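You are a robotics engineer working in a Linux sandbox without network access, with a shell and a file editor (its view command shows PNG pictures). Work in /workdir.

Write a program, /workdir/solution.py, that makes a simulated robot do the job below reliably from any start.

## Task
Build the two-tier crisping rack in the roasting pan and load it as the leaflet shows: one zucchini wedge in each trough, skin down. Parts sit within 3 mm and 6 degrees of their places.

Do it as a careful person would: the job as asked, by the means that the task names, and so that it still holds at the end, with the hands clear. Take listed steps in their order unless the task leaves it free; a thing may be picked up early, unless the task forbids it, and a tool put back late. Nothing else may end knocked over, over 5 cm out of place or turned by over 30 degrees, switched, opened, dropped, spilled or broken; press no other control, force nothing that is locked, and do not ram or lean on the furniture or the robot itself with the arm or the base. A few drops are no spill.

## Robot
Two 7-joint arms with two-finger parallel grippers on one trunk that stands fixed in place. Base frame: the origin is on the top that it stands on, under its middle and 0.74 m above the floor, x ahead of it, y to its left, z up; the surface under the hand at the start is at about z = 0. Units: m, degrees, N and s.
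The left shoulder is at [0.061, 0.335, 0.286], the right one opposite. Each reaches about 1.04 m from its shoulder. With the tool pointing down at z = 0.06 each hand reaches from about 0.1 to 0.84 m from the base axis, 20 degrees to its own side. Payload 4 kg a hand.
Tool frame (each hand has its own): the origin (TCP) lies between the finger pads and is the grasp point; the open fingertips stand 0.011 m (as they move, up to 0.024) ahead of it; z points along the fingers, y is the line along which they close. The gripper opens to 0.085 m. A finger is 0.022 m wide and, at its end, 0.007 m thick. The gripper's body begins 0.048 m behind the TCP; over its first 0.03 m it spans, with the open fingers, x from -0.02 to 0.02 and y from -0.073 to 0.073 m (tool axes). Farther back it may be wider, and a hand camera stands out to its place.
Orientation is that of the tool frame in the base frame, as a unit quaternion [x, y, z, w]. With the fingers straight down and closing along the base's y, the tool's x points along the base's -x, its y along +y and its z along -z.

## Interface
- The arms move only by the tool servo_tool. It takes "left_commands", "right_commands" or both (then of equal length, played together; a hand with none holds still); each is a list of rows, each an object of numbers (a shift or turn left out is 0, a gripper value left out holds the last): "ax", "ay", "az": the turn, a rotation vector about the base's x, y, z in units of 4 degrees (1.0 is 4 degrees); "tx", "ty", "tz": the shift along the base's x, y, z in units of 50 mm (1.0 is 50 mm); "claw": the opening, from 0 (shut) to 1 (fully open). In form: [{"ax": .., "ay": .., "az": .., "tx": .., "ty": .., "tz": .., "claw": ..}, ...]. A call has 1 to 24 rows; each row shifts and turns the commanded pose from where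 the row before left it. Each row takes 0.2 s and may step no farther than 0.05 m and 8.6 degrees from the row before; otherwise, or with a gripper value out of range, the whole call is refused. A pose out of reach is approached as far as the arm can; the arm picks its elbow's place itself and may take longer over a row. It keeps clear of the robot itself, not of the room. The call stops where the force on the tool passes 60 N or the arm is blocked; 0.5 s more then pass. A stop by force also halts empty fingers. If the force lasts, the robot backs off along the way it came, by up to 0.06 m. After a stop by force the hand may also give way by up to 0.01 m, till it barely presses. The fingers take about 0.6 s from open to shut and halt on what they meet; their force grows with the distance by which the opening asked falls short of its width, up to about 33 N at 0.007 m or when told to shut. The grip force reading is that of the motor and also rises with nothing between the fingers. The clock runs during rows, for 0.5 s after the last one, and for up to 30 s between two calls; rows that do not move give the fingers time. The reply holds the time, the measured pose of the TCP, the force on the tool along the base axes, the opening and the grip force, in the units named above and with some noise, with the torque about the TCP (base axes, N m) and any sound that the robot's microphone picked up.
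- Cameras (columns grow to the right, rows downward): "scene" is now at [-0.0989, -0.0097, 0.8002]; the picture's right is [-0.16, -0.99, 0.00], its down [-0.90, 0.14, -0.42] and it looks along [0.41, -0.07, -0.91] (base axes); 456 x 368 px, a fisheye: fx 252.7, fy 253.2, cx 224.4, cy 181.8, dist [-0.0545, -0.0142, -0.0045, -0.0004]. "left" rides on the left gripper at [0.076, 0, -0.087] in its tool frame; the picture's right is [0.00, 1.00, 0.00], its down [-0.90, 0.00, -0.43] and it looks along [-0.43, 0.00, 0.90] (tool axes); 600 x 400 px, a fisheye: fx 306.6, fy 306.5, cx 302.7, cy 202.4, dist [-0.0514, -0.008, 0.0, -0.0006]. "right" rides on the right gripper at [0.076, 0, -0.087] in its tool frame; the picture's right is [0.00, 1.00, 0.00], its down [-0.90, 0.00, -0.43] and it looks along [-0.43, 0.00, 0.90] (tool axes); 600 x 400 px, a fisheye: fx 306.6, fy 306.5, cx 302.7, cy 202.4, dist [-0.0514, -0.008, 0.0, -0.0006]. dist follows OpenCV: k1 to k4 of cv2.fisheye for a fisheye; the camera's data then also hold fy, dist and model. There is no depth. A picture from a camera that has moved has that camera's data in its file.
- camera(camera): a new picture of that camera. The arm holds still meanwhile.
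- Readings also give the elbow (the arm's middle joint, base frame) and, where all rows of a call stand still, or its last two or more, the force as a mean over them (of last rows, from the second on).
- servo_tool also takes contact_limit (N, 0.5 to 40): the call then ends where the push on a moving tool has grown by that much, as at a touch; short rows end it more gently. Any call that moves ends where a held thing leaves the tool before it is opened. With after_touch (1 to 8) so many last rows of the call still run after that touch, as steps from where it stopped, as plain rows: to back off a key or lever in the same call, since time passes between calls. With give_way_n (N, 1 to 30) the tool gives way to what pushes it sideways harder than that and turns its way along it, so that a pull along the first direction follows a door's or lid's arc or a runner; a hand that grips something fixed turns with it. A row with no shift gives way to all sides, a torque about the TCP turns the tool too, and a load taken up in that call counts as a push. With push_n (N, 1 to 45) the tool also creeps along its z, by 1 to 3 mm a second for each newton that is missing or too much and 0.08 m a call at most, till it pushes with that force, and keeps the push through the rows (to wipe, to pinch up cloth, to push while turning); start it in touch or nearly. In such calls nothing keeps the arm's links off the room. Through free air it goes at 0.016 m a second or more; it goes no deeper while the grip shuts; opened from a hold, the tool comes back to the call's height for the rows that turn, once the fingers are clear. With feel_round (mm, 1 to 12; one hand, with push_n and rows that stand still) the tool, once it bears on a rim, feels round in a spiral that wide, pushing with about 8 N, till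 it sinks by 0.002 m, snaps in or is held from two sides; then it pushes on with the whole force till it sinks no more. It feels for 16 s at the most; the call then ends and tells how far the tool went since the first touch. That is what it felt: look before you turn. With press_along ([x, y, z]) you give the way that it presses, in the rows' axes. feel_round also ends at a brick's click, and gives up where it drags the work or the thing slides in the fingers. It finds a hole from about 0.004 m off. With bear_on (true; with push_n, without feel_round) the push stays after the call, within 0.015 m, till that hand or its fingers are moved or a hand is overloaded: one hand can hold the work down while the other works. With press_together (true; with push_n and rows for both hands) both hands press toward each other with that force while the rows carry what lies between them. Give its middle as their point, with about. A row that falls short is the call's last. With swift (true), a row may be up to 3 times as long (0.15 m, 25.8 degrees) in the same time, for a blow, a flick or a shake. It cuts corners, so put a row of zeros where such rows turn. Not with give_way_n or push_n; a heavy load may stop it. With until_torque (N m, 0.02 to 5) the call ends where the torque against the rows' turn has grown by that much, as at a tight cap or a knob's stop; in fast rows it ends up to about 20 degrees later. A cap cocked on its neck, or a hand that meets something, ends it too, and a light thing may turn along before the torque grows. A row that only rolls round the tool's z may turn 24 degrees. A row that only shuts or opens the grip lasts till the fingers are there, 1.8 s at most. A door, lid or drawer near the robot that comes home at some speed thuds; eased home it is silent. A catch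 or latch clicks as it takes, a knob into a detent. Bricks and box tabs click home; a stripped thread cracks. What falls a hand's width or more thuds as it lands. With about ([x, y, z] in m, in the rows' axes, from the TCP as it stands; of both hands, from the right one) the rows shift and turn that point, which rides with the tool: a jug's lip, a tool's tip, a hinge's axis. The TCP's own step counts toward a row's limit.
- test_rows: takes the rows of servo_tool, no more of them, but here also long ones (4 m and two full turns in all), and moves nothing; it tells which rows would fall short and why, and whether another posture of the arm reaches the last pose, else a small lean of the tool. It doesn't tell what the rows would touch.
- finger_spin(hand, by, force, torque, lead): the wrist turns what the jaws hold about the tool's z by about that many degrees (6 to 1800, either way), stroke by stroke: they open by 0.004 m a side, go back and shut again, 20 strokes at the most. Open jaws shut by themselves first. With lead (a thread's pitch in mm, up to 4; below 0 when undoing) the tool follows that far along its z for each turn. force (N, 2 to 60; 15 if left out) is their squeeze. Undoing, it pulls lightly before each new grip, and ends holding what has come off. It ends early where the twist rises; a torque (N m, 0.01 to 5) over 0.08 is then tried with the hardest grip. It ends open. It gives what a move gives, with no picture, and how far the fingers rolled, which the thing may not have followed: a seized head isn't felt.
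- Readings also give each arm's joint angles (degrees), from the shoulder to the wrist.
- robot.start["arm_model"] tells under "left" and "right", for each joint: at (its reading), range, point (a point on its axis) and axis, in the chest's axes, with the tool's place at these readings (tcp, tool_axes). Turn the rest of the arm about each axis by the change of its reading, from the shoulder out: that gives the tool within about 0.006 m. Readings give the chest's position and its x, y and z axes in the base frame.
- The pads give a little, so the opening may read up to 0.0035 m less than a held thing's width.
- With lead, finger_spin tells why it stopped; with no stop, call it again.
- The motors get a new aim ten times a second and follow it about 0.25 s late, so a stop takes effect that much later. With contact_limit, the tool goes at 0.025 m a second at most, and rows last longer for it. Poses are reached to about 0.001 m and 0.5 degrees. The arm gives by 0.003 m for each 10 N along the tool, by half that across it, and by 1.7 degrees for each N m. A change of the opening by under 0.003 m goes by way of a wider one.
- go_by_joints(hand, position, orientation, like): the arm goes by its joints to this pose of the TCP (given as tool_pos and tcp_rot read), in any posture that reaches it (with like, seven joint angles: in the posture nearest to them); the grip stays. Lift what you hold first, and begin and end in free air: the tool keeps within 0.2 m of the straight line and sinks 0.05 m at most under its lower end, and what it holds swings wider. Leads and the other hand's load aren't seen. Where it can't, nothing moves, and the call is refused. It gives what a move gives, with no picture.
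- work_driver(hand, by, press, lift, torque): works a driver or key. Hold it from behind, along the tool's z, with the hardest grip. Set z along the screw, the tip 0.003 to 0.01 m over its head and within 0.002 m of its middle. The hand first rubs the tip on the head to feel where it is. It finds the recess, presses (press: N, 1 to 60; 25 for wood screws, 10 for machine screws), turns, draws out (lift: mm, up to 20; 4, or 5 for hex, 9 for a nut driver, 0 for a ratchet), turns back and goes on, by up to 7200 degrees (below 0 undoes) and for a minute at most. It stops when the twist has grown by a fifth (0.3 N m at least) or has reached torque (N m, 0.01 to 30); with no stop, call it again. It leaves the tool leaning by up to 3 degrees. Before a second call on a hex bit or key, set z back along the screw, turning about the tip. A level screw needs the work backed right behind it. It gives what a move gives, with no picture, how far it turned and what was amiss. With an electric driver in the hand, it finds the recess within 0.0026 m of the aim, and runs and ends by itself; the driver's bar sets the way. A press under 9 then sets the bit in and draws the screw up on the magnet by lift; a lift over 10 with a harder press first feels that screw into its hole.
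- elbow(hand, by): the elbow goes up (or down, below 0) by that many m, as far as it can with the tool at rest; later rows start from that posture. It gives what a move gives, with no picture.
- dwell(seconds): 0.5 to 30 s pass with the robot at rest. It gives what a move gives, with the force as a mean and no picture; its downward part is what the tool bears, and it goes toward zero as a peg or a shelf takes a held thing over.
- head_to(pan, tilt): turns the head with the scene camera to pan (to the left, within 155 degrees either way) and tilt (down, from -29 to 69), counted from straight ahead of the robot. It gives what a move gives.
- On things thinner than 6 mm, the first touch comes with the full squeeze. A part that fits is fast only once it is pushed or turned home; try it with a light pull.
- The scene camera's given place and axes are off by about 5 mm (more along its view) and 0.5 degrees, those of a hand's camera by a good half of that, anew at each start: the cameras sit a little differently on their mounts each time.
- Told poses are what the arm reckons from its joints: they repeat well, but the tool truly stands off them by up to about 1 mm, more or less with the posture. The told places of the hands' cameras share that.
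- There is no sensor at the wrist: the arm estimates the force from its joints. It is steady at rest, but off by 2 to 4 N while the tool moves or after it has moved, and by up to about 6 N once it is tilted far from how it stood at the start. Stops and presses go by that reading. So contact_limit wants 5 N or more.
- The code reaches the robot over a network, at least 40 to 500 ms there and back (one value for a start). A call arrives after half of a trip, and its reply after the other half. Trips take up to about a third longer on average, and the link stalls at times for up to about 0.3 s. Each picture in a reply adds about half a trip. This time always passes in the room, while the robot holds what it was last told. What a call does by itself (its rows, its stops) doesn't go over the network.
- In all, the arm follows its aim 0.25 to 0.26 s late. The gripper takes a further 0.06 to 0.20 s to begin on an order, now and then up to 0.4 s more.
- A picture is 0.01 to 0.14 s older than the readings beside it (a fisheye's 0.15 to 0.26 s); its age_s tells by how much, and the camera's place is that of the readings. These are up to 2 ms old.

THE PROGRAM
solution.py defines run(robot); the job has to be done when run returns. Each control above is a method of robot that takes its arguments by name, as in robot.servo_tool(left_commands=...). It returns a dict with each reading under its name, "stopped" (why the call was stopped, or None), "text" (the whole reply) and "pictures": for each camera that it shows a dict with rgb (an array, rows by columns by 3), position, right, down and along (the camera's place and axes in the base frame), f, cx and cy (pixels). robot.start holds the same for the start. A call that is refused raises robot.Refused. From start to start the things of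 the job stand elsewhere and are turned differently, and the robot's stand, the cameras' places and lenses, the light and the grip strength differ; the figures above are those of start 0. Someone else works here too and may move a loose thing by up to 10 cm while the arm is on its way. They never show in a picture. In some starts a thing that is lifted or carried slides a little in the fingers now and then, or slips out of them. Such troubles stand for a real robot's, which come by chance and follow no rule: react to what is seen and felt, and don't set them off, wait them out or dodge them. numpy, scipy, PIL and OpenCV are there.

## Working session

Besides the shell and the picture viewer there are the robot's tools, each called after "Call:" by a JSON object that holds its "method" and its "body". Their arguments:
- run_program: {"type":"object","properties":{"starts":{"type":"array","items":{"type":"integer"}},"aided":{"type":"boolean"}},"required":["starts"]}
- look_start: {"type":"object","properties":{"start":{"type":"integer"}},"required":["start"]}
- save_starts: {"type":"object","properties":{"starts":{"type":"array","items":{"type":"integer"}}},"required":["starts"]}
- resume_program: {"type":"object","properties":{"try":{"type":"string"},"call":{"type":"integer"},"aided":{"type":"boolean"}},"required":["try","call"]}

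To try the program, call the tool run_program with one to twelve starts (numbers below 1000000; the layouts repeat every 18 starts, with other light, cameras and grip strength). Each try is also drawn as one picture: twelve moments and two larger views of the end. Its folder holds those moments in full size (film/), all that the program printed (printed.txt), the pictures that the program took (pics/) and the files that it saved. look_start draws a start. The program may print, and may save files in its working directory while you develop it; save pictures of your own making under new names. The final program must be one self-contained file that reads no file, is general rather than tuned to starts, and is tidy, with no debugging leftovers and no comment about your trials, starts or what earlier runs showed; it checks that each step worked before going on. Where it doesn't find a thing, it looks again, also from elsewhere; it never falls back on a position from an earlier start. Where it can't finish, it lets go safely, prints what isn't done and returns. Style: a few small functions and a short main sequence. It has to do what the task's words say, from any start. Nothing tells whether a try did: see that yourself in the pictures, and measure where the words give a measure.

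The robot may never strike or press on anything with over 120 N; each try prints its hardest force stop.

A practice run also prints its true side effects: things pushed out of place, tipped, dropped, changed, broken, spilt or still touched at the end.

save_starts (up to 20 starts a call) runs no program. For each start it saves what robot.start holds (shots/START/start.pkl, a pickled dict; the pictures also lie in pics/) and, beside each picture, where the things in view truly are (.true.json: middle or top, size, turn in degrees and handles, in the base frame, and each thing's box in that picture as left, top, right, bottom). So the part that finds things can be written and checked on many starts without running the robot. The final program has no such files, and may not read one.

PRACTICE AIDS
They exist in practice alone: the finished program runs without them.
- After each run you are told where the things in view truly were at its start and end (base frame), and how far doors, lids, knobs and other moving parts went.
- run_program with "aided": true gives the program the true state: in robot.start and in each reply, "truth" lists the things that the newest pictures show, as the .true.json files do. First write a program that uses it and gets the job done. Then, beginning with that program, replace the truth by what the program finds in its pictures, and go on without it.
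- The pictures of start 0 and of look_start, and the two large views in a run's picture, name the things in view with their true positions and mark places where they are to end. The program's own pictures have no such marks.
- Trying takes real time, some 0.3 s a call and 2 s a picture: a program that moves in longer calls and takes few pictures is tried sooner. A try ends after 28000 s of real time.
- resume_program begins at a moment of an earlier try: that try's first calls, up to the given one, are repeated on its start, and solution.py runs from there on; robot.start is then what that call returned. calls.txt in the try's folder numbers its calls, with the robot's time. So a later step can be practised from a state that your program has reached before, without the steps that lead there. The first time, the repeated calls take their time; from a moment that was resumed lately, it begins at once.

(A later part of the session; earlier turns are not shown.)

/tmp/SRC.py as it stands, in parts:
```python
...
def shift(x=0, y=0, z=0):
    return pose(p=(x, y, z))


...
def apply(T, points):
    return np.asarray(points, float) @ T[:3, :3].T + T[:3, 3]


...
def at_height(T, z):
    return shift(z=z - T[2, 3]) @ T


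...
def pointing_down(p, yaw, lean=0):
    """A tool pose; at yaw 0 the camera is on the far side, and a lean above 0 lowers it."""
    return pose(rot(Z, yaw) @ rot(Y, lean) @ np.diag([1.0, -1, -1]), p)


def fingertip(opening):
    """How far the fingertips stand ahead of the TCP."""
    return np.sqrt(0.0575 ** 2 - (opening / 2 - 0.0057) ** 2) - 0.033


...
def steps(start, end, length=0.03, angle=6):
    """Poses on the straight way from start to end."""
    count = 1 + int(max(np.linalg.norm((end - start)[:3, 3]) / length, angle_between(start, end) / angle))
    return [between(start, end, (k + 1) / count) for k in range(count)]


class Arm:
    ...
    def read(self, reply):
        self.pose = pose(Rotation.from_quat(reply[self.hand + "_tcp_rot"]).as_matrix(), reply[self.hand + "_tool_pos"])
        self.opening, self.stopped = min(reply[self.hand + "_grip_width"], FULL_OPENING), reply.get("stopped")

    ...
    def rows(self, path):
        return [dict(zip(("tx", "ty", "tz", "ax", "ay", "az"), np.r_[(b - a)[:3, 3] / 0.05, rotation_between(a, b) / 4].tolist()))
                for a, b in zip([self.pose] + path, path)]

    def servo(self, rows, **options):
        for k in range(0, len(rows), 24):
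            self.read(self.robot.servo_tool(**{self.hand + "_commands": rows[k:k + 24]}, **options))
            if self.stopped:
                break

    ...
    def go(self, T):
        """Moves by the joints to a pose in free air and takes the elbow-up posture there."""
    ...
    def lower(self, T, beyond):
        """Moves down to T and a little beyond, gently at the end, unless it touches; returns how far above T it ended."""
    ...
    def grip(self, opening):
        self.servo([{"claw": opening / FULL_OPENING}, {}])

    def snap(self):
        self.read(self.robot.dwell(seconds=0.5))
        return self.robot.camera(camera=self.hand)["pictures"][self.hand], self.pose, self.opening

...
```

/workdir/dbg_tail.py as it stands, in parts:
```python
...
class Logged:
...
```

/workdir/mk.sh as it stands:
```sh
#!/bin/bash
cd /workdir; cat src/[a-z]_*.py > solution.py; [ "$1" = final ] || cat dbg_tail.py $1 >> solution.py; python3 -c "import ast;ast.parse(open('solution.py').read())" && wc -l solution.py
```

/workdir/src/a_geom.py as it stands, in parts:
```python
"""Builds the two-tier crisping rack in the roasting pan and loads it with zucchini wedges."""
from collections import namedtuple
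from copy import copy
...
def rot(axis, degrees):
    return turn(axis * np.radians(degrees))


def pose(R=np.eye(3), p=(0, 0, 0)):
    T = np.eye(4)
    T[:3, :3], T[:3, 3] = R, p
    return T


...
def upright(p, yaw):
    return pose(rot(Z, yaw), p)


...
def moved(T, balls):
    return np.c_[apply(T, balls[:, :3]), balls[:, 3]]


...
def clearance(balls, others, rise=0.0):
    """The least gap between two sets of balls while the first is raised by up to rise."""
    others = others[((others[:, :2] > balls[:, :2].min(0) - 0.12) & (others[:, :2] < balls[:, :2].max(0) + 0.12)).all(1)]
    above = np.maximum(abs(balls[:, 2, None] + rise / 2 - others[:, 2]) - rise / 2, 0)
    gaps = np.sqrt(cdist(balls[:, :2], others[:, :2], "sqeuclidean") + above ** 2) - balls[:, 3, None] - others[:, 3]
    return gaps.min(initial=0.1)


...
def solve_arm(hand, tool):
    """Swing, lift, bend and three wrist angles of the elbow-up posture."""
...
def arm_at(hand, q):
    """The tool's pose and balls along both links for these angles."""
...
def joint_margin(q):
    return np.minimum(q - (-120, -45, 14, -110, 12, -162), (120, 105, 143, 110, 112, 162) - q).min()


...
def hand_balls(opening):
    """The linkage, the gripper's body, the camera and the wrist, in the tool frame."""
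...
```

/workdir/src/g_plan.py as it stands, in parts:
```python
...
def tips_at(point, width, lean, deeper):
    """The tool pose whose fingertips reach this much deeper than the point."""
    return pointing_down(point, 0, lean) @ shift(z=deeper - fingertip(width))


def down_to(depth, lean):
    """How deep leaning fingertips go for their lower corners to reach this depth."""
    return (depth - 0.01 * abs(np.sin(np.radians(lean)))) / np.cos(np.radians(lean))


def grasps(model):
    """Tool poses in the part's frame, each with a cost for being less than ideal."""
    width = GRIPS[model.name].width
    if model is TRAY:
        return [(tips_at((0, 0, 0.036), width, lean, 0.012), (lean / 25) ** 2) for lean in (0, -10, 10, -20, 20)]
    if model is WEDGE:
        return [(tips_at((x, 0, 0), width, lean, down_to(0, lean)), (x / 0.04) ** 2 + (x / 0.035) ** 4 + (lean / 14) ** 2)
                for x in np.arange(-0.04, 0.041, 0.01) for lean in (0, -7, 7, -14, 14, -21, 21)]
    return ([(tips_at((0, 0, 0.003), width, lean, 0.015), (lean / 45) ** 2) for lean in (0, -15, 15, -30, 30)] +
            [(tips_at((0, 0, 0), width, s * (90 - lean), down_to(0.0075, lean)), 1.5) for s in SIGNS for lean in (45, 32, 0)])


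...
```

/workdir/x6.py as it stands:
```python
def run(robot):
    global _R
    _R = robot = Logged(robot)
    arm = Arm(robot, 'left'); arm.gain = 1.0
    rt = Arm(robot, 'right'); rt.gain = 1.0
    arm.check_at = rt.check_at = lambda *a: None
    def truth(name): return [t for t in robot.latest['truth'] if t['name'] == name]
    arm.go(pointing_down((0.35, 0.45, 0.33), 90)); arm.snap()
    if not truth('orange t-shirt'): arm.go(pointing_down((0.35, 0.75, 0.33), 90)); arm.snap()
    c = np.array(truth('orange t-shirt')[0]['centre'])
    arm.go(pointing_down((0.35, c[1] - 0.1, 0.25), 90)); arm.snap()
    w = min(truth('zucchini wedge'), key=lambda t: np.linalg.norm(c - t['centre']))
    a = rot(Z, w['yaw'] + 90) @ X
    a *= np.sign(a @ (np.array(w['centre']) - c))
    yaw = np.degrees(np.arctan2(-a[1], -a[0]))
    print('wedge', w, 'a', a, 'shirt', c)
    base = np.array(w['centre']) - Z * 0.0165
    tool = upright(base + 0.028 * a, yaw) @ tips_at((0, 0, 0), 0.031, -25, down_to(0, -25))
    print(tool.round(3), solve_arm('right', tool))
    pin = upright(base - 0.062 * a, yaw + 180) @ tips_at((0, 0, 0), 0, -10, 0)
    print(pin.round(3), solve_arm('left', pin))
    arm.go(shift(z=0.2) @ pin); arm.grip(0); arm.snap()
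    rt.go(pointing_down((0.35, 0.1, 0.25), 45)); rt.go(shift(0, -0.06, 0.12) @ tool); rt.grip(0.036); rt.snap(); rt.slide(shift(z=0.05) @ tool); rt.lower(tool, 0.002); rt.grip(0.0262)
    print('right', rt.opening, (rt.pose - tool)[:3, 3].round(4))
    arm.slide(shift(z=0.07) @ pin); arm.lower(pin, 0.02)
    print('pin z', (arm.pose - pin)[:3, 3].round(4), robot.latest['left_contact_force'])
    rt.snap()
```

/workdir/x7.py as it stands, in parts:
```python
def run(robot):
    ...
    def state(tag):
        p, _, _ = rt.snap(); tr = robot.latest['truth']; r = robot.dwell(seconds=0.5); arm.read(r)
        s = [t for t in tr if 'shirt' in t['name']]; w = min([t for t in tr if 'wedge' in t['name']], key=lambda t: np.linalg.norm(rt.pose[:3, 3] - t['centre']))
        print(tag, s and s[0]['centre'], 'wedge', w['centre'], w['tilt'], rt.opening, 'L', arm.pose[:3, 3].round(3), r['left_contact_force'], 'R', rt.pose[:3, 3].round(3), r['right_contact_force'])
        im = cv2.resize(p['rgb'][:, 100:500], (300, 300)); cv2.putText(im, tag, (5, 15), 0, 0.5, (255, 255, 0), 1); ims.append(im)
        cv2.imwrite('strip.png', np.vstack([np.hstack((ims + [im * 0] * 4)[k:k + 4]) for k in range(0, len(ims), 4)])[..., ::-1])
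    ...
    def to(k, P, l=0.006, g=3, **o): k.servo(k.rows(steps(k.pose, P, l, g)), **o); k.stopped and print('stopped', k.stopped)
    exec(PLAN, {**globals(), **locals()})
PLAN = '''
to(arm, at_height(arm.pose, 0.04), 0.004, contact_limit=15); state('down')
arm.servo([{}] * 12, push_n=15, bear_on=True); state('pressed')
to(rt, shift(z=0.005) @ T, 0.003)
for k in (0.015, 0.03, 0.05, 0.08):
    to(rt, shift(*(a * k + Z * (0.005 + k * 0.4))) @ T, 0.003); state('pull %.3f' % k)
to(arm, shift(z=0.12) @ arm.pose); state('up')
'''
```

```bash
cd /workdir; cat > t40.py <<'EOF'
exec(open('src/a_geom.py').read()); exec(open('src/g_plan.py').read().split('def grasps')[0].replace('namedtuple','namedtuple'))
a=rot(Z,102)@X*-1; yaw=np.degrees(np.arctan2(-a[1],-a[0])); base=np.array([0.302,0.454,0.0085])
for rl in (-25,-35,-45):
  tool = upright(base + 0.028 * a, yaw) @ tips_at((0, 0, 0), 0.031, rl, down_to(0, rl))
  R=np.r_[moved(tool,hand_balls(0.031)),arm_at('right',solve_arm('right',tool))[1]]
  for dy in (0,90,-90,180):
    for lean in (0,10,20):
      pin=upright(base-0.062*a,yaw)@pose(rot(Y,lean))@pose(rot(Z,dy))@tips_at((0,0,0),0,0,0)
      L=np.r_[moved(pin,hand_balls(0)),arm_at('left',solve_arm('left',pin))[1]]
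      print(rl,dy,lean,'gap %.3f'%clearance(L,R,0.05),'margins %.0f %.0f'%(joint_margin(solve_arm('right',tool)),joint_margin(solve_arm('left',pin))), pin[:3,2].round(2))
EOF
python3 t40.py
```

```text
-25 0 0 gap -0.009 margins 32 2 [ 0.  0. -1.]
-25 0 10 gap 0.010 margins 32 12 [ 0.04 -0.17 -0.98]
-25 0 20 gap 0.031 margins 32 20 [ 0.07 -0.33 -0.94]
-25 90 0 gap -0.015 margins 32 2 [ 0.  0. -1.]
-25 90 10 gap -0.000 margins 32 12 [ 0.04 -0.17 -0.98]
-25 90 20 gap 0.018 margins 32 20 [ 0.07 -0.33 -0.94]
-25 -90 0 gap -0.015 margins 32 2 [ 0.  0. -1.]
-25 -90 10 gap -0.000 margins 32 12 [ 0.04 -0.17 -0.98]
-25 -90 20 gap 0.018 margins 32 20 [ 0.07 -0.33 -0.94]
-25 180 0 gap -0.031 margins 32 2 [ 0.  0. -1.]
-25 180 10 gap -0.027 margins 32 12 [ 0.04 -0.17 -0.98]
-25 180 20 gap -0.002 margins 32 6 [ 0.07 -0.33 -0.94]
-35 0 0 gap 0.018 margins 21 2 [ 0.  0. -1.]
-35 0 10 gap 0.038 margins 21 12 [ 0.04 -0.17 -0.98]
-35 0 20 gap 0.058 margins 21 20 [ 0.07 -0.33 -0.94]
-35 90 0 gap 0.010 margins 21 2 [ 0.  0. -1.]
-35 90 10 gap 0.026 margins 21 12 [ 0.04 -0.17 -0.98]
-35 90 20 gap 0.045 margins 21 20 [ 0.07 -0.33 -0.94]
-35 -90 0 gap 0.010 margins 21 2 [ 0.  0. -1.]
-35 -90 10 gap 0.026 margins 21 12 [ 0.04 -0.17 -0.98]
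-35 -90 20 gap 0.045 margins 21 20 [ 0.07 -0.33 -0.94]
-35 180 0 gap -0.022 margins 21 2 [ 0.  0. -1.]
-35 180 10 gap 0.001 margins 21 12 [ 0.04 -0.17 -0.98]
-35 180 20 gap 0.025 margins 21 6 [ 0.07 -0.33 -0.94]
-45 0 0 gap 0.047 margins 17 2 [ 0.  0. -1.]
-45 0 10 gap 0.066 margins 17 12 [ 0.04 -0.17 -0.98]
-45 0 20 gap 0.086 margins 17 20 [ 0.07 -0.33 -0.94]
-45 90 0 gap 0.037 margins 17 2 [ 0.  0. -1.]
-45 90 10 gap 0.054 margins 17 12 [ 0.04 -0.17 -0.98]
-45 90 20 gap 0.073 margins 17 20 [ 0.07 -0.33 -0.94]
-45 -90 0 gap 0.037 margins 17 2 [ 0.  0. -1.]
-45 -90 10 gap 0.054 margins 17 12 [ 0.04 -0.17 -0.98]
-45 -90 20 gap 0.073 margins 17 20 [ 0.07 -0.33 -0.94]
-45 180 0 gap 0.007 margins 17 2 [ 0.  0. -1.]
-45 180 10 gap 0.029 margins 17 12 [ 0.04 -0.17 -0.98]
-45 180 20 gap 0.053 margins 17 6 [ 0.07 -0.33 -0.94]
```

```bash
cd /workdir; python3 - <<'EOF'
s=open('x6.py').read()
s=s.replace("0.031, -25, down_to(0, -25))","0.031, -38, down_to(0, -38))")
s=s.replace("pin = upright(base - 0.062 * a, yaw + 180) @ tips_at((0, 0, 0), 0, -10, 0)","pin = upright(base - 0.062 * a, yaw) @ pose(rot(Y, 12) @ rot(Z, -90)) @ tips_at((0, 0, 0), 0, 0, 0)")
open('x6.py','w').write(s)
EOF
./mk.sh x6.py
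```

```text
1425 solution.py
```

Call:
{"method": "run_program", "body": {"starts": [5], "aided": true}}

```text
start 5: the program ran to its end; ended at 56 s after 23 calls; force stops 0; side effects: ck platter is still touched; ck wedge0 is still touched; kid tee is still touched; picture: runs/025_start5/film.png
truly, at the start (base frame, m): roasting pan middle [0.319, -0.021, 0.012], turned -94.0 degrees; trough tray middle [0.28, -0.35, 0.036], turned -90.0 degrees; zucchini wedge middle [0.302, 0.454, 0.025], turned 12.0 degrees; zucchini wedge middle [0.477, 0.406, 0.023], turned -69.0 degrees; zucchini wedge middle [0.2, 0.42, 0.015], turned 81.0 degrees; zucchini wedge middle [0.119, 0.125, 0.015], turned -139.0 degrees; trough tray middle [0.418, -0.35, 0.036], turned -90.0 degrees; zucchini wedge middle [0.326, 0.364, 0.028], turned -85.0 degrees; zucchini wedge middle [0.386, 0.321, 0.028], turned -87.0 degrees; zucchini wedge middle [0.387, 0.272, 0.028], turned -80.0 degrees; zucchini wedge middle [0.396, 0.218, 0.028], turned -85.0 degrees; rack post middle [0.11, -0.471, 0.037], turned 38.0 degrees; rack post middle [0.432, -0.157, 0.037], turned -148.0 degrees; rack post middle [0.151, -0.118, 0.037], turned 72.0 degrees; rack post middle [0.11, -0.419, 0.037], turned -33.0 degrees; leaflet middle [0.61, -0.025, 0.133], turned -90.0 degrees
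truly, at the end (base frame, m): roasting pan middle [0.319, -0.021, 0.012], turned -94.0 degrees; trough tray middle [0.28, -0.35, 0.036], turned -90.0 degrees; zucchini wedge middle [0.303, 0.454, 0.023], turned 13.0 degrees; zucchini wedge middle [0.477, 0.406, 0.023], turned -69.0 degrees; zucchini wedge middle [0.2, 0.42, 0.015], turned 81.0 degrees; zucchini wedge middle [0.119, 0.125, 0.015], turned -139.0 degrees; trough tray middle [0.418, -0.35, 0.036], turned -90.0 degrees; zucchini wedge middle [0.326, 0.364, 0.028], turned -85.0 degrees; zucchini wedge middle [0.386, 0.321, 0.028], turned -87.0 degrees; zucchini wedge middle [0.387, 0.272, 0.028], turned -80.0 degrees; zucchini wedge middle [0.396, 0.218, 0.028], turned -85.0 degrees; rack post middle [0.11, -0.471, 0.037], turned 38.0 degrees; rack post middle [0.432, -0.157, 0.037], turned -148.0 degrees; rack post middle [0.151, -0.118, 0.037], turned 72.0 degrees; rack post middle [0.11, -0.419, 0.037], turned -33.0 degrees; orange t-shirt middle [0.28, 0.535, 0.024], its own corners (two of the hem, then the upper outer ends) [[0.36, 0.539, 0.001], [0.292, 0.546, 0.002], [0.233, 0.635, 0.001], [0.341, 0.455, 0.001]], the middle of its top edge [0.197, 0.561, 0.003], 21% lying open
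wedge {'name': 'zucchini wedge', 'centre': [0.302, 0.454, 0.025], 'size': [0.031, 0.1, 0.029], 'yaw': 12.0, 'tilt': 7, 'foot_top_z': [0.005, 0.045]} a [ 0.20791169 -0.9781476  -0.        ] shirt [0.279 0.536 0.032]
[[-0.164  0.978 -0.128  0.312]
 [ 0.771  0.208  0.602  0.408]
 [ 0.616  0.    -0.788  0.033]
 [ 0.     0.     0.     1.   ]] [ 62.13399903  63.70604561  64.69128843  50.60699566  30.70709397
 -79.66321346]
[[ 0.978  0.203  0.043  0.288]
 [ 0.208 -0.957 -0.203  0.52 ]
 [-0.     0.208 -0.978  0.032]
 [ 0.     0.     0.     1.   ]] [ 49.62912491  34.11496742 128.20925796 -21.50354774  26.69298841
  57.63469103]
right 0.0304 [ 0.001   0.0002 -0.0009]
pin z [-0.0003  0.0025  0.0228] [-0.9, 2.5, 1.5]
```

```bash
cd /workdir; python3 - <<'EOF'
s=open('x7.py').read()
s=s[:s.index("PLAN = ")]+"""PLAN = '''
to(arm, at_height(arm.pose, 0.035), 0.004, contact_limit=12); state('down')
arm.servo([{}] * 12, push_n=15, bear_on=True); state('pressed')
to(rt, shift(z=0.008) @ T, 0.003)
for k in (0.01, 0.02, 0.035, 0.05, 0.08):
    to(rt, shift(*(a * k + Z * (0.008 + k * 0.5))) @ T, 0.003); state('pull %.3f' % k)
to(arm, shift(z=0.12) @ arm.pose); state('up')
'''
"""
open('x7.py','w').write(s)
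EOF
./mk.sh x7.py
```

```text
1422 solution.py
```

Call:
{"method": "resume_program", "body": {"try": "025_start5", "call": 22, "aided": true}}

```text
start 5: the program ran to its end; ended at 98 s after 33 calls; force stops 0; side effects: ck wedge0 is still touched; picture: runs/026_start5/film.png
truly, at the start (base frame, m): roasting pan middle [0.319, -0.021, 0.012], turned -94.0 degrees; trough tray middle [0.28, -0.35, 0.036], turned -90.0 degrees; zucchini wedge middle [0.302, 0.454, 0.025], turned 12.0 degrees; zucchini wedge middle [0.477, 0.406, 0.023], turned -69.0 degrees; zucchini wedge middle [0.2, 0.42, 0.015], turned 81.0 degrees; zucchini wedge middle [0.119, 0.125, 0.015], turned -139.0 degrees; trough tray middle [0.418, -0.35, 0.036], turned -90.0 degrees; zucchini wedge middle [0.326, 0.364, 0.028], turned -85.0 degrees; zucchini wedge middle [0.386, 0.321, 0.028], turned -87.0 degrees; zucchini wedge middle [0.387, 0.272, 0.028], turned -80.0 degrees; zucchini wedge middle [0.396, 0.218, 0.028], turned -85.0 degrees; rack post middle [0.11, -0.471, 0.037], turned 38.0 degrees; rack post middle [0.432, -0.157, 0.037], turned -148.0 degrees; rack post middle [0.151, -0.118, 0.037], turned 72.0 degrees; rack post middle [0.11, -0.419, 0.037], turned -33.0 degrees; leaflet middle [0.61, -0.025, 0.133], turned -90.0 degrees
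truly, at the end (base frame, m): roasting pan middle [0.319, -0.021, 0.012], turned -94.0 degrees; trough tray middle [0.28, -0.35, 0.036], turned -90.0 degrees; zucchini wedge middle [0.318, 0.374, 0.055], turned 20.0 degrees; zucchini wedge middle [0.478, 0.406, 0.023], turned -69.0 degrees; zucchini wedge middle [0.2, 0.42, 0.015], turned 81.0 degrees; zucchini wedge middle [0.119, 0.125, 0.015], turned -139.0 degrees; trough tray middle [0.418, -0.35, 0.036], turned -90.0 degrees; zucchini wedge middle [0.326, 0.364, 0.028], turned -85.0 degrees; zucchini wedge middle [0.386, 0.321, 0.028], turned -87.0 degrees; zucchini wedge middle [0.387, 0.271, 0.028], turned -80.0 degrees; zucchini wedge middle [0.396, 0.218, 0.028], turned -85.0 degrees; rack post middle [0.11, -0.471, 0.037], turned 38.0 degrees; rack post middle [0.432, -0.157, 0.037], turned -148.0 degrees; rack post middle [0.151, -0.118, 0.037], turned 72.0 degrees; rack post middle [0.11, -0.419, 0.037], turned -33.0 degrees; draining platter middle [0.326, 0.29, 0.008], turned -83.0 degrees
down [0.281, 0.532, 0.02] wedge [0.326, 0.364, 0.028] 0 0.0304 L [0.288 0.523 0.037] [-1.1, 5.6, 8.2] R [0.313 0.406 0.033] [1.3, -1.6, 1.4]
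pressed [0.281, 0.527, 0.019] wedge [0.326, 0.364, 0.028] 0 0.0304 L [0.289 0.523 0.031] [-1.8, 7.7, 12.6] R [0.314 0.406 0.033] [1.5, -2.1, 2.3]
pull 0.010 [0.282, 0.522, 0.02] wedge [0.326, 0.364, 0.028] 0 0.0301 L [0.289 0.519 0.029] [-1.0, 2.7, 14.1] R [0.314 0.399 0.048] [0.8, 2.7, -2.1]
pull 0.020 [0.283, 0.519, 0.02] wedge [0.326, 0.364, 0.028] 0 0.0301 L [0.289 0.519 0.028] [-0.6, 0.5, 15.9] R [0.317 0.388 0.05 ] [0.1, 3.7, -2.9]
pull 0.035 [0.283, 0.516, 0.02] wedge [0.326, 0.364, 0.028] 0 0.0301 L [0.289 0.519 0.028] [-1.0, 0.7, 15.9] R [0.32  0.373 0.058] [0.1, 3.7, -3.0]
pull 0.050 [0.284, 0.513, 0.021] wedge [0.326, 0.362, 0.028] 8 0.0295 L [0.289 0.518 0.028] [-0.4, 0.4, 15.1] R [0.323 0.358 0.066] [0.1, 3.8, -1.9]
pull 0.080 [0.284, 0.505, 0.022] wedge [0.318, 0.374, 0.056] 35 0.0291 L [0.289 0.517 0.028] [-1.5, -1.1, 13.8] R [0.33  0.329 0.079] [1.1, 2.3, -2.8]
up [] wedge [0.318, 0.374, 0.055] 36 0.0291 L [0.288 0.517 0.141] [-0.9, 0.5, -0.3] R [0.33  0.329 0.08 ] [0.6, 1.7, -2.3]
```

View /workdir/runs/026_start5/strip.png

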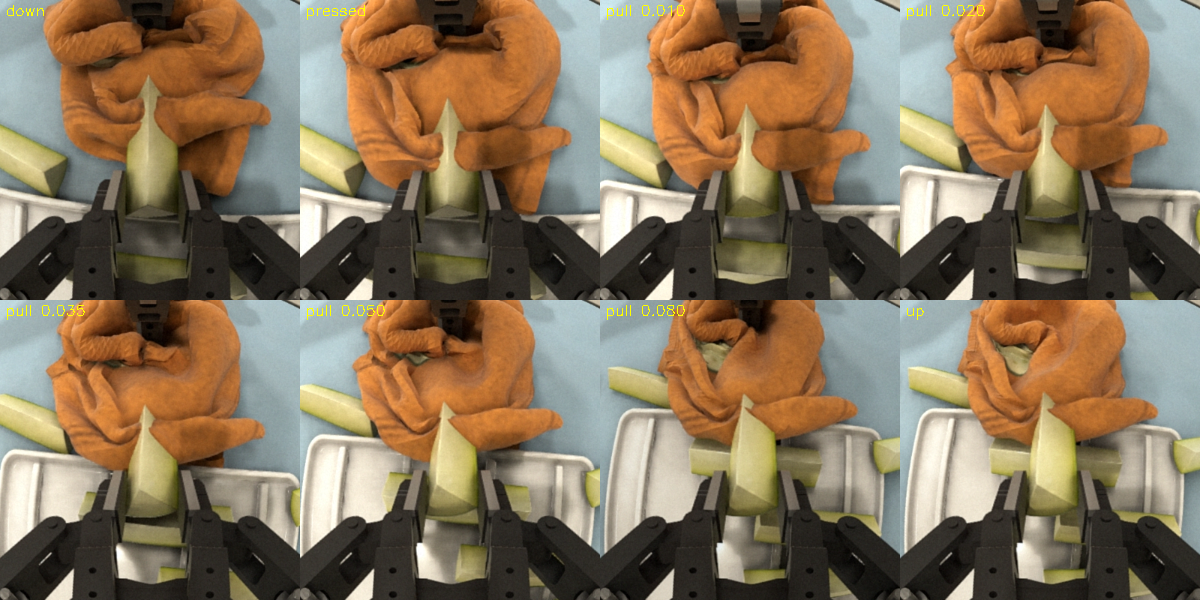

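```bash
cd /workdir; cat > x8.py <<'EOF'

def run(robot):
    global _R
    _R = robot = Logged(robot)
    arm = Arm(robot, 'left'); arm.gain = 1.0
    arm.check_at = lambda *a: None
    def truth(name): return [t for t in robot.latest['truth'] if t['name'] == name]
    arm.go(pointing_down((0.35, 0.45, 0.33), 90)); arm.snap()
    if not truth('orange t-shirt'): arm.go(pointing_down((0.35, 0.75, 0.33), 90)); arm.snap()
    c = np.array(truth('orange t-shirt')[0]['centre'])
    arm.go(pointing_down((0.35, c[1] - 0.15, 0.2), 90)); arm.snap()
    w = min(truth('zucchini wedge'), key=lambda t: np.linalg.norm(c - t['centre']))
    a = rot(Z, w['yaw'] + 90) @ X
    a *= np.sign(a @ (np.array(w['centre']) - c))
    yaw = np.degrees(np.arctan2(-a[1], -a[0]))
    print('wedge', w, 'a', a.round(2), 'shirt', c)
    W = upright(np.array(w['centre']) - Z * 0.0165, yaw)
    ims = []
    def state(tag, pic=True):
        p, _, _ = arm.snap(); tr = robot.latest['truth']; r = robot.dwell(seconds=0.5); arm.read(r)
        s = [t for t in tr if 'shirt' in t['name']]; k = min([t for t in tr if 'wedge' in t['name']], key=lambda t: np.linalg.norm(arm.pose[:3, 3] - t['centre']))
        print(tag, s and ((s[0]['centre'] - c) * 1000).round().tolist(), 'wedge', k['centre'], k['tilt'], arm.opening, 'L', arm.pose[:3, 3].round(3), r['left_contact_force'])
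        im = cv2.resize(p['rgb'][:, 100:500], (300, 300)); cv2.putText(im, tag, (5, 15), 0, 0.5, (255, 255, 0), 1); ims.append(im)
        cv2.imwrite('strip.png', np.vstack([np.hstack((ims + [im * 0] * 4)[k:k + 4]) for k in range(0, len(ims), 4)])[..., ::-1])
    def to(P, l=0.006, g=3, **o): arm.servo(arm.rows(steps(arm.pose, P, l, g)), **o); arm.stopped and print('stopped', arm.stopped[:70])
    def at(x, lean, width=0.036, z=0): return W @ tips_at((x, 0, z), width, lean, down_to(0, lean))
    exec(PLAN, {**globals(), **locals()})
PLAN = '''
arm.go(shift(z=0.12) @ at(-0.02, -15)); arm.grip(0.035); state('start')
for x in (0.0, 0.018, 0.036):
    to(shift(z=0.04) @ at(x, -15), 0.02); to(shift(z=-0.02) @ at(x, -15), 0.004, contact_limit=22); state('press %.3f' % x)
    to(shift(z=0.04) @ at(x, -15), 0.01)
to(shift(z=0.06) @ at(-0.025, -15), 0.02); state('after')
arm.grip(0.04); arm.lower(at(-0.03, -15), 0.002); arm.grip(0.0262); state('grip')
T = arm.pose
to(shift(*(a * 0.02 + Z * 0.02)) @ T); state('pull1')
to(shift(*(a * 0.06 + Z * 0.06)) @ T); state('pull2')
'''
EOF
./mk.sh x8.py
```

```text
1435 solution.py
```

Call:
{"method": "run_program", "body": {"starts": [5,10], "aided": true}}

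```text
start 5: the program ran to its end; ended at 74 s after 48 calls; force stops 0; side effects: none; picture: runs/027_start5/film.png
truly, at the start (base frame, m): roasting pan middle [0.319, -0.021, 0.012], turned -94.0 degrees; trough tray middle [0.28, -0.35, 0.036], turned -90.0 degrees; zucchini wedge middle [0.302, 0.454, 0.025], turned 12.0 degrees; zucchini wedge middle [0.477, 0.406, 0.023], turned -69.0 degrees; zucchini wedge middle [0.2, 0.42, 0.015], turned 81.0 degrees; zucchini wedge middle [0.119, 0.125, 0.015], turned -139.0 degrees; trough tray middle [0.418, -0.35, 0.036], turned -90.0 degrees; zucchini wedge middle [0.326, 0.364, 0.028], turned -85.0 degrees; zucchini wedge middle [0.386, 0.321, 0.028], turned -87.0 degrees; zucchini wedge middle [0.387, 0.272, 0.028], turned -80.0 degrees; zucchini wedge middle [0.396, 0.218, 0.028], turned -85.0 degrees; rack post middle [0.11, -0.471, 0.037], turned 38.0 degrees; rack post middle [0.432, -0.157, 0.037], turned -148.0 degrees; rack post middle [0.151, -0.118, 0.037], turned 72.0 degrees; rack post middle [0.11, -0.419, 0.037], turned -33.0 degrees; leaflet middle [0.61, -0.025, 0.133], turned -90.0 degrees
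truly, at the end (base frame, m): roasting pan middle [0.319, -0.021, 0.012], turned -94.0 degrees; trough tray middle [0.28, -0.35, 0.036], turned -90.0 degrees; zucchini wedge middle [0.302, 0.452, 0.022], turned 9.0 degrees; zucchini wedge middle [0.477, 0.404, 0.023], turned -68.0 degrees; zucchini wedge middle [0.2, 0.42, 0.015], turned 81.0 degrees; zucchini wedge middle [0.119, 0.125, 0.015], turned -139.0 degrees; trough tray middle [0.418, -0.35, 0.036], turned -90.0 degrees; zucchini wedge middle [0.326, 0.361, 0.028], turned -84.0 degrees; zucchini wedge middle [0.386, 0.318, 0.028], turned -87.0 degrees; zucchini wedge middle [0.387, 0.269, 0.028], turned -80.0 degrees; zucchini wedge middle [0.397, 0.215, 0.028], turned -85.0 degrees; rack post middle [0.11, -0.471, 0.037], turned 38.0 degrees; rack post middle [0.432, -0.157, 0.037], turned -148.0 degrees; rack post middle [0.151, -0.118, 0.037], turned 72.0 degrees; rack post middle [0.11, -0.419, 0.037], turned -33.0 degrees; draining platter middle [0.327, 0.286, 0.008], turned -83.0 degrees
wedge {'name': 'zucchini wedge', 'centre': [0.302, 0.454, 0.025], 'size': [0.031, 0.1, 0.029], 'yaw': 12.0, 'tilt': 7, 'foot_top_z': [0.005, 0.045]} a [ 0.21 -0.98 -0.  ] shirt [0.279 0.536 0.032]
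start [0.0, 0.0, 0.0] wedge [0.302, 0.454, 0.025] 7 0.0353 L [0.308 0.428 0.153] [0.2, 0.7, 0.6]
stopped stopped in row 16 (left hand): the force on the tool changed by as muc
press 0.000 [-1.0, -1.0, -1.0] wedge [0.3, 0.455, 0.023] 10 0.0357 L [0.304 0.447 0.027] [0.2, 0.1, 5.3]
stopped stopped in row 15 (left hand): the force on the tool changed by as muc
press 0.018 [0.0, -1.0, -1.0] wedge [0.299, 0.456, 0.018] 4 0.036 L [0.3   0.465 0.033] [-0.4, -0.9, 7.7]
stopped stopped in row 12 (left hand): the force on the tool changed by as muc
press 0.036 [0.0, -1.0, -3.0] wedge [0.296, 0.458, 0.02] 9 0.0357 L [0.297 0.482 0.041] [1.3, 1.4, 5.9]
after [-2.0, 0.0, -2.0] wedge [0.297, 0.456, 0.02] 13 0.0353 L [0.309 0.424 0.093] [-1.4, 1.0, 0.9]
grip [-2.0, -1.0, -2.0] wedge [0.298, 0.456, 0.02] 14 0.0285 L [0.309 0.419 0.032] [0.8, 0.2, 2.3]
stopped stopped in row 5 (left hand): the held thing left the tool; the comman
pull1 [] wedge [0.326, 0.361, 0.028] 0 0.026 L [0.314 0.404 0.046] [-0.1, -1.0, 0.6]
pull2 [] wedge [0.326, 0.361, 0.028] 0 0.026 L [0.321 0.36  0.092] [-1.0, 0.7, -0.3]

start 10: the program ran to its end; ended at 63 s after 51 calls; force stops 0; side effects: ck wedge7 is still touched; picture: runs/027_start10/film.png
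truly, at the start (base frame, m): roasting pan middle [0.302, 0.285, 0.012], turned -90.0 degrees; trough tray middle [0.28, -0.05, 0.036], turned -90.0 degrees; zucchini wedge middle [0.184, 0.706, 0.025], turned -129.0 degrees; zucchini wedge middle [0.155, 0.585, 0.015], turned 159.0 degrees; zucchini wedge middle [0.257, 0.601, 0.028], turned 86.0 degrees; zucchini wedge middle [0.29, 0.514, 0.028], turned 71.0 degrees; trough tray middle [0.418, -0.05, 0.036], turned -90.0 degrees; zucchini wedge middle [0.419, 0.743, 0.015], turned -29.0 degrees; zucchini wedge middle [0.383, 0.599, 0.028], turned -94.0 degrees; zucchini wedge middle [0.446, 0.285, 0.015], turned 69.0 degrees; zucchini wedge middle [0.292, 0.752, 0.024], turned 178.0 degrees; rack post middle [0.095, -0.115, 0.037], turned -35.0 degrees; rack post middle [0.168, 0.132, 0.037], turned -171.0 degrees; rack post middle [0.103, -0.178, 0.037], turned -1.0 degrees; rack post middle [0.138, -0.176, 0.037], turned -155.0 degrees; orange t-shirt middle [0.281, 0.836, 0.032], its own corners (two of the hem, then the upper outer ends) [[0.359, 0.84, 0.001], [0.288, 0.832, 0.001], [0.232, 0.934, 0.001], [0.34, 0.757, 0.001]], the middle of its top edge [0.199, 0.86, 0.005], 20% lying open
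truly, at the end (base frame, m): roasting pan middle [0.302, 0.285, 0.012], turned -90.0 degrees; trough tray middle [0.28, -0.05, 0.036], turned -90.0 degrees; zucchini wedge middle [0.184, 0.706, 0.025], turned -129.0 degrees; zucchini wedge middle [0.155, 0.585, 0.015], turned 159.0 degrees; zucchini wedge middle [0.257, 0.601, 0.028], turned 86.0 degrees; zucchini wedge middle [0.29, 0.514, 0.028], turned 71.0 degrees; trough tray middle [0.418, -0.05, 0.036], turned -90.0 degrees; zucchini wedge middle [0.419, 0.743, 0.015], turned -29.0 degrees; zucchini wedge middle [0.383, 0.599, 0.028], turned -94.0 degrees; zucchini wedge middle [0.446, 0.285, 0.015], turned 69.0 degrees; zucchini wedge middle [0.289, 0.696, 0.082], turned 177.0 degrees; rack post middle [0.095, -0.115, 0.037], turned -35.0 degrees; rack post middle [0.168, 0.132, 0.037], turned -171.0 degrees; rack post middle [0.103, -0.178, 0.037], turned -1.0 degrees; rack post middle [0.138, -0.176, 0.037], turned -155.0 degrees; draining platter middle [0.32, 0.575, 0.008], turned -90.0 degrees
wedge {'name': 'zucchini wedge', 'centre': [0.292, 0.752, 0.024], 'size': [0.031, 0.1, 0.029], 'yaw': 178.0, 'tilt': 1, 'foot_top_z': [0.009, 0.039]} a [-0.03 -1.    0.  ] shirt [0.281 0.836 0.032]
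start [0.0, 0.0, 0.0] wedge [0.292, 0.752, 0.024] 1 0.0352 L [0.292 0.725 0.153] [-0.2, -0.9, -1.2]
stopped stopped in row 15 (left hand): the force on the tool changed by as muc
press 0.000 [-1.0, 1.0, 0.0] wedge [0.292, 0.755, 0.021] 9 0.0352 L [0.294 0.747 0.026] [0.2, -0.6, 3.3]
stopped stopped in row 15 (left hand): the force on the tool changed by as muc
press 0.018 [0.0, 0.0, -1.0] wedge [0.29, 0.757, 0.018] 11 0.0369 L [0.295 0.766 0.03 ] [-1.6, -2.5, 4.2]
stopped stopped in row 5 (left hand): the held thing left the tool; the comman
stopped stopped in row 14 (left hand): the force on the tool changed by as muc
press 0.036 [1.0, 2.0, -3.0] wedge [0.291, 0.76, 0.025] 12 0.0352 L [0.297 0.784 0.036] [-1.1, -1.0, 6.5]
after [1.0, 0.0, -2.0] wedge [0.287, 0.754, 0.024] 4 0.0348 L [0.291 0.72  0.092] [-0.3, 0.0, -0.6]
grip [0.0, 1.0, -2.0] wedge [0.291, 0.756, 0.022] 10 0.03 L [0.291 0.716 0.03 ] [-2.2, -1.7, 1.9]
pull1 [] wedge [0.29, 0.736, 0.042] 10 0.03 L [0.29  0.696 0.051] [-0.9, 1.2, -1.2]
pull2 [] wedge [0.289, 0.696, 0.082] 10 0.03 L [0.289 0.656 0.091] [0.0, 1.9, -0.9]
```

```bash
cd /workdir; python3 -c "
import cv2,numpy as np
a=np.vstack([cv2.imread('runs/027_start%d/strip.png'%k) for k in (5,10)])
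cv2.imwrite('v/a.png',cv2.resize(a,None,fx=0.85,fy=0.85,interpolation=cv2.INTER_AREA))"
```

```text
(no output)
```

View /workdir/v/a.png

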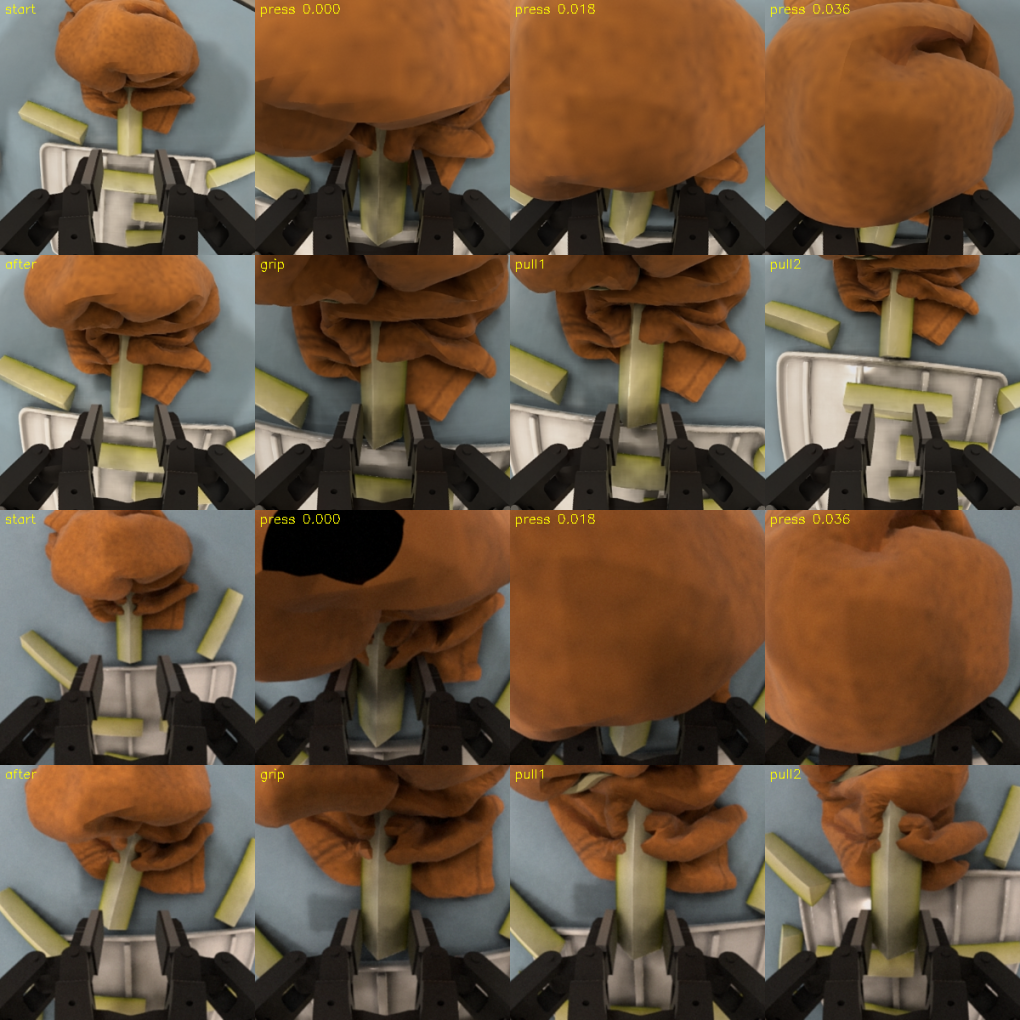

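```bash
cd /workdir; python3 - <<'EOF'
s=open('x8.py').read()
s=s[:s.index("PLAN = ")]+"""PLAN = '''
def spread(x, w, z, roll=8):
    R = pose(rot(Y, roll) @ rot(Z, -90)) @ pointing_down((0, 0, 0), 0)
    sgn = np.sign(R[0, 1])
    return at_height(W @ shift(x), z) @ R @ shift(0, -sgn * (w / 2 + 0.0035), -fingertip(w))
x = 0.066
arm.go(spread(x, 0, 0.16)); arm.grip(0); state('start')
for k in range(2):
    to(spread(x, 0, 0.06), 0.02); to(spread(x, 0, 0.012), 0.004, contact_limit=12)
    arm.servo([{}] * 10, push_n=12, bear_on=True); state('pressed')
    z = apply(arm.pose, (0, 0, fingertip(0)))[2] - 0.003; print('z', z)
    for w0, w1 in ((0, 0.04), (0.04, 0.08)):
        ws = np.linspace(w0, w1, 11)[1:]
        arm.servo([{**r, 'claw': w / 0.085} for r, w in zip(arm.rows([spread(x, w, z) for w in ws]), ws)]); state('open %.2f' % w1)
    to(shift(z=0.13) @ arm.pose, 0.01); arm.grip(0)
    arm.go(shift(z=0.12) @ at(-0.06, -15)); state('after')
    w = min(truth('zucchini wedge') or [w], key=lambda t: np.linalg.norm(c - t['centre']))
    break
'''
"""
s=s.replace("exec(PLAN, {**globals(), **locals()})","exec(PLAN, {**globals(), **locals()})").replace("    w = min(truth('zucchini wedge') or [w], key=lambda t: np.linalg.norm(c - t['centre']))\n","")
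s=s.replace("p['rgb'][:, 100:500], (300, 300)","p['rgb'][:, 100:500], (300, 300)")
open('x9.py','w').write(s)
EOF
./mk.sh x9.py
```

```text
1442 solution.py
```

Call:
{"method": "run_program", "body": {"starts": [5,10], "aided": true}}

```text
start 5: the program ran to its end; ended at 66 s after 31 calls; force stops 0; side effects: kid tee was pushed out of place; picture: runs/028_start5/film.png
truly, at the start (base frame, m): roasting pan middle [0.319, -0.021, 0.012], turned -94.0 degrees; trough tray middle [0.28, -0.35, 0.036], turned -90.0 degrees; zucchini wedge middle [0.302, 0.454, 0.025], turned 12.0 degrees; zucchini wedge middle [0.477, 0.406, 0.023], turned -69.0 degrees; zucchini wedge middle [0.2, 0.42, 0.015], turned 81.0 degrees; zucchini wedge middle [0.119, 0.125, 0.015], turned -139.0 degrees; trough tray middle [0.418, -0.35, 0.036], turned -90.0 degrees; zucchini wedge middle [0.326, 0.364, 0.028], turned -85.0 degrees; zucchini wedge middle [0.386, 0.321, 0.028], turned -87.0 degrees; zucchini wedge middle [0.387, 0.272, 0.028], turned -80.0 degrees; zucchini wedge middle [0.396, 0.218, 0.028], turned -85.0 degrees; rack post middle [0.11, -0.471, 0.037], turned 38.0 degrees; rack post middle [0.432, -0.157, 0.037], turned -148.0 degrees; rack post middle [0.151, -0.118, 0.037], turned 72.0 degrees; rack post middle [0.11, -0.419, 0.037], turned -33.0 degrees; leaflet middle [0.61, -0.025, 0.133], turned -90.0 degrees
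truly, at the end (base frame, m): roasting pan middle [0.319, -0.021, 0.012], turned -94.0 degrees; trough tray middle [0.28, -0.35, 0.036], turned -90.0 degrees; zucchini wedge middle [0.298, 0.42, 0.026], turned -20.0 degrees; zucchini wedge middle [0.477, 0.406, 0.023], turned -69.0 degrees; zucchini wedge middle [0.2, 0.42, 0.015], turned 81.0 degrees; zucchini wedge middle [0.119, 0.125, 0.015], turned -139.0 degrees; trough tray middle [0.418, -0.35, 0.036], turned -90.0 degrees; zucchini wedge middle [0.326, 0.361, 0.028], turned -79.0 degrees; zucchini wedge middle [0.386, 0.321, 0.028], turned -87.0 degrees; zucchini wedge middle [0.387, 0.272, 0.028], turned -80.0 degrees; zucchini wedge middle [0.396, 0.218, 0.028], turned -85.0 degrees; rack post middle [0.11, -0.471, 0.037], turned 38.0 degrees; rack post middle [0.432, -0.157, 0.037], turned -148.0 degrees; rack post middle [0.151, -0.118, 0.037], turned 72.0 degrees; rack post middle [0.11, -0.419, 0.037], turned -33.0 degrees; draining platter middle [0.326, 0.29, 0.008], turned -83.0 degrees
wedge {'name': 'zucchini wedge', 'centre': [0.302, 0.454, 0.025], 'size': [0.031, 0.1, 0.029], 'yaw': 12.0, 'tilt': 7, 'foot_top_z': [0.005, 0.045]} a [ 0.21 -0.98 -0.  ] shirt [0.279 0.536 0.032]
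start [0.0, 0.0, 0.0] wedge [0.302, 0.454, 0.025] 7 0.0 L [0.288 0.518 0.184] [0.5, 0.0, 0.9]
pressed [3.0, -5.0, -12.0] wedge [0.299, 0.443, 0.023] 13 0.0 L [0.29  0.518 0.034] [-0.5, 1.7, 11.0]
z 0.0065046824255535094
open 0.04 [1.0, -21.0, -13.0] wedge [0.296, 0.422, 0.026] 13 0.0428 L [0.291 0.497 0.029] [-1.5, 1.1, 1.8]
open 0.08 [2.0, -25.0, -12.0] wedge [0.299, 0.415, 0.027] 15 0.0837 L [0.296 0.479 0.026] [-1.1, 2.2, 3.1]
after [] wedge [0.326, 0.361, 0.028] 0 0.0 L [0.316 0.389 0.153] [-0.5, 2.4, -0.3]

start 10: the program ran to its end; ended at 54 s after 34 calls; force stops 0; side effects: kid tee was pushed out of place; picture: runs/028_start10/film.png
truly, at the start (base frame, m): roasting pan middle [0.302, 0.285, 0.012], turned -90.0 degrees; trough tray middle [0.28, -0.05, 0.036], turned -90.0 degrees; zucchini wedge middle [0.184, 0.706, 0.025], turned -129.0 degrees; zucchini wedge middle [0.155, 0.585, 0.015], turned 159.0 degrees; zucchini wedge middle [0.257, 0.601, 0.028], turned 86.0 degrees; zucchini wedge middle [0.29, 0.514, 0.028], turned 71.0 degrees; trough tray middle [0.418, -0.05, 0.036], turned -90.0 degrees; zucchini wedge middle [0.419, 0.743, 0.015], turned -29.0 degrees; zucchini wedge middle [0.383, 0.599, 0.028], turned -94.0 degrees; zucchini wedge middle [0.446, 0.285, 0.015], turned 69.0 degrees; zucchini wedge middle [0.292, 0.752, 0.024], turned 178.0 degrees; rack post middle [0.095, -0.115, 0.037], turned -35.0 degrees; rack post middle [0.168, 0.132, 0.037], turned -171.0 degrees; rack post middle [0.103, -0.178, 0.037], turned -1.0 degrees; rack post middle [0.138, -0.176, 0.037], turned -155.0 degrees; orange t-shirt middle [0.281, 0.836, 0.032], its own corners (two of the hem, then the upper outer ends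) [[0.359, 0.84, 0.001], [0.288, 0.832, 0.001], [0.232, 0.934, 0.001], [0.34, 0.757, 0.001]], the middle of its top edge [0.199, 0.86, 0.005], 20% lying open
truly, at the end (base frame, m): roasting pan middle [0.302, 0.285, 0.012], turned -90.0 degrees; trough tray middle [0.28, -0.05, 0.036], turned -90.0 degrees; zucchini wedge middle [0.184, 0.706, 0.025], turned -129.0 degrees; zucchini wedge middle [0.155, 0.585, 0.015], turned 159.0 degrees; zucchini wedge middle [0.257, 0.601, 0.028], turned 86.0 degrees; zucchini wedge middle [0.29, 0.514, 0.028], turned 71.0 degrees; trough tray middle [0.418, -0.05, 0.036], turned -90.0 degrees; zucchini wedge middle [0.419, 0.743, 0.015], turned -29.0 degrees; zucchini wedge middle [0.383, 0.599, 0.028], turned -94.0 degrees; zucchini wedge middle [0.446, 0.285, 0.015], turned 69.0 degrees; zucchini wedge middle [0.29, 0.689, 0.03], turned -176.0 degrees; rack post middle [0.095, -0.115, 0.037], turned -35.0 degrees; rack post middle [0.168, 0.132, 0.037], turned -171.0 degrees; rack post middle [0.103, -0.178, 0.037], turned -1.0 degrees; rack post middle [0.138, -0.176, 0.037], turned -155.0 degrees; orange t-shirt middle [0.277, 0.798, 0.021], its own corners (two of the hem, then the upper outer ends) [[0.364, 0.833, 0.002], [0.292, 0.835, 0.002], [0.215, 0.916, 0.001], [0.342, 0.709, 0.001]], the middle of its top edge [0.195, 0.81, 0.005], 26% lying open
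wedge {'name': 'zucchini wedge', 'centre': [0.292, 0.752, 0.024], 'size': [0.031, 0.1, 0.029], 'yaw': 178.0, 'tilt': 1, 'foot_top_z': [0.009, 0.039]} a [-0.03 -1.    0.  ] shirt [0.281 0.836 0.032]
start [0.0, 0.0, 0.0] wedge [0.292, 0.752, 0.024] 1 0.0 L [0.294 0.817 0.185] [-1.0, -1.6, 0.2]
pressed [2.0, -6.0, -12.0] wedge [0.291, 0.742, 0.028] 21 0.0 L [0.295 0.819 0.032] [-1.5, 0.5, 12.4]
z 0.004987800049373318
open 0.04 [-2.0, -31.0, -13.0] wedge [0.289, 0.706, 0.028] 18 0.0423 L [0.292 0.796 0.025] [-0.7, -0.3, 3.9]
open 0.08 [-4.0, -39.0, -14.0] wedge [0.288, 0.689, 0.032] 27 0.0828 L [0.293 0.776 0.024] [-1.1, 2.2, 3.8]
after [-4.0, -38.0, -11.0] wedge [0.29, 0.689, 0.03] 8 0.0 L [0.289 0.685 0.152] [-1.0, -1.1, 1.1]
```

```bash
cd /workdir; python3 -c "
import cv2,numpy as np
a=np.vstack([np.hstack([i[:300],i[300:,:300]]) for i in [cv2.imread('runs/028_start%d/strip.png'%k) for k in (5,10)]])
cv2.imwrite('v/a.png',cv2.resize(a,None,fx=0.85,fy=0.85,interpolation=cv2.INTER_AREA))"
```

```text
(no output)
```

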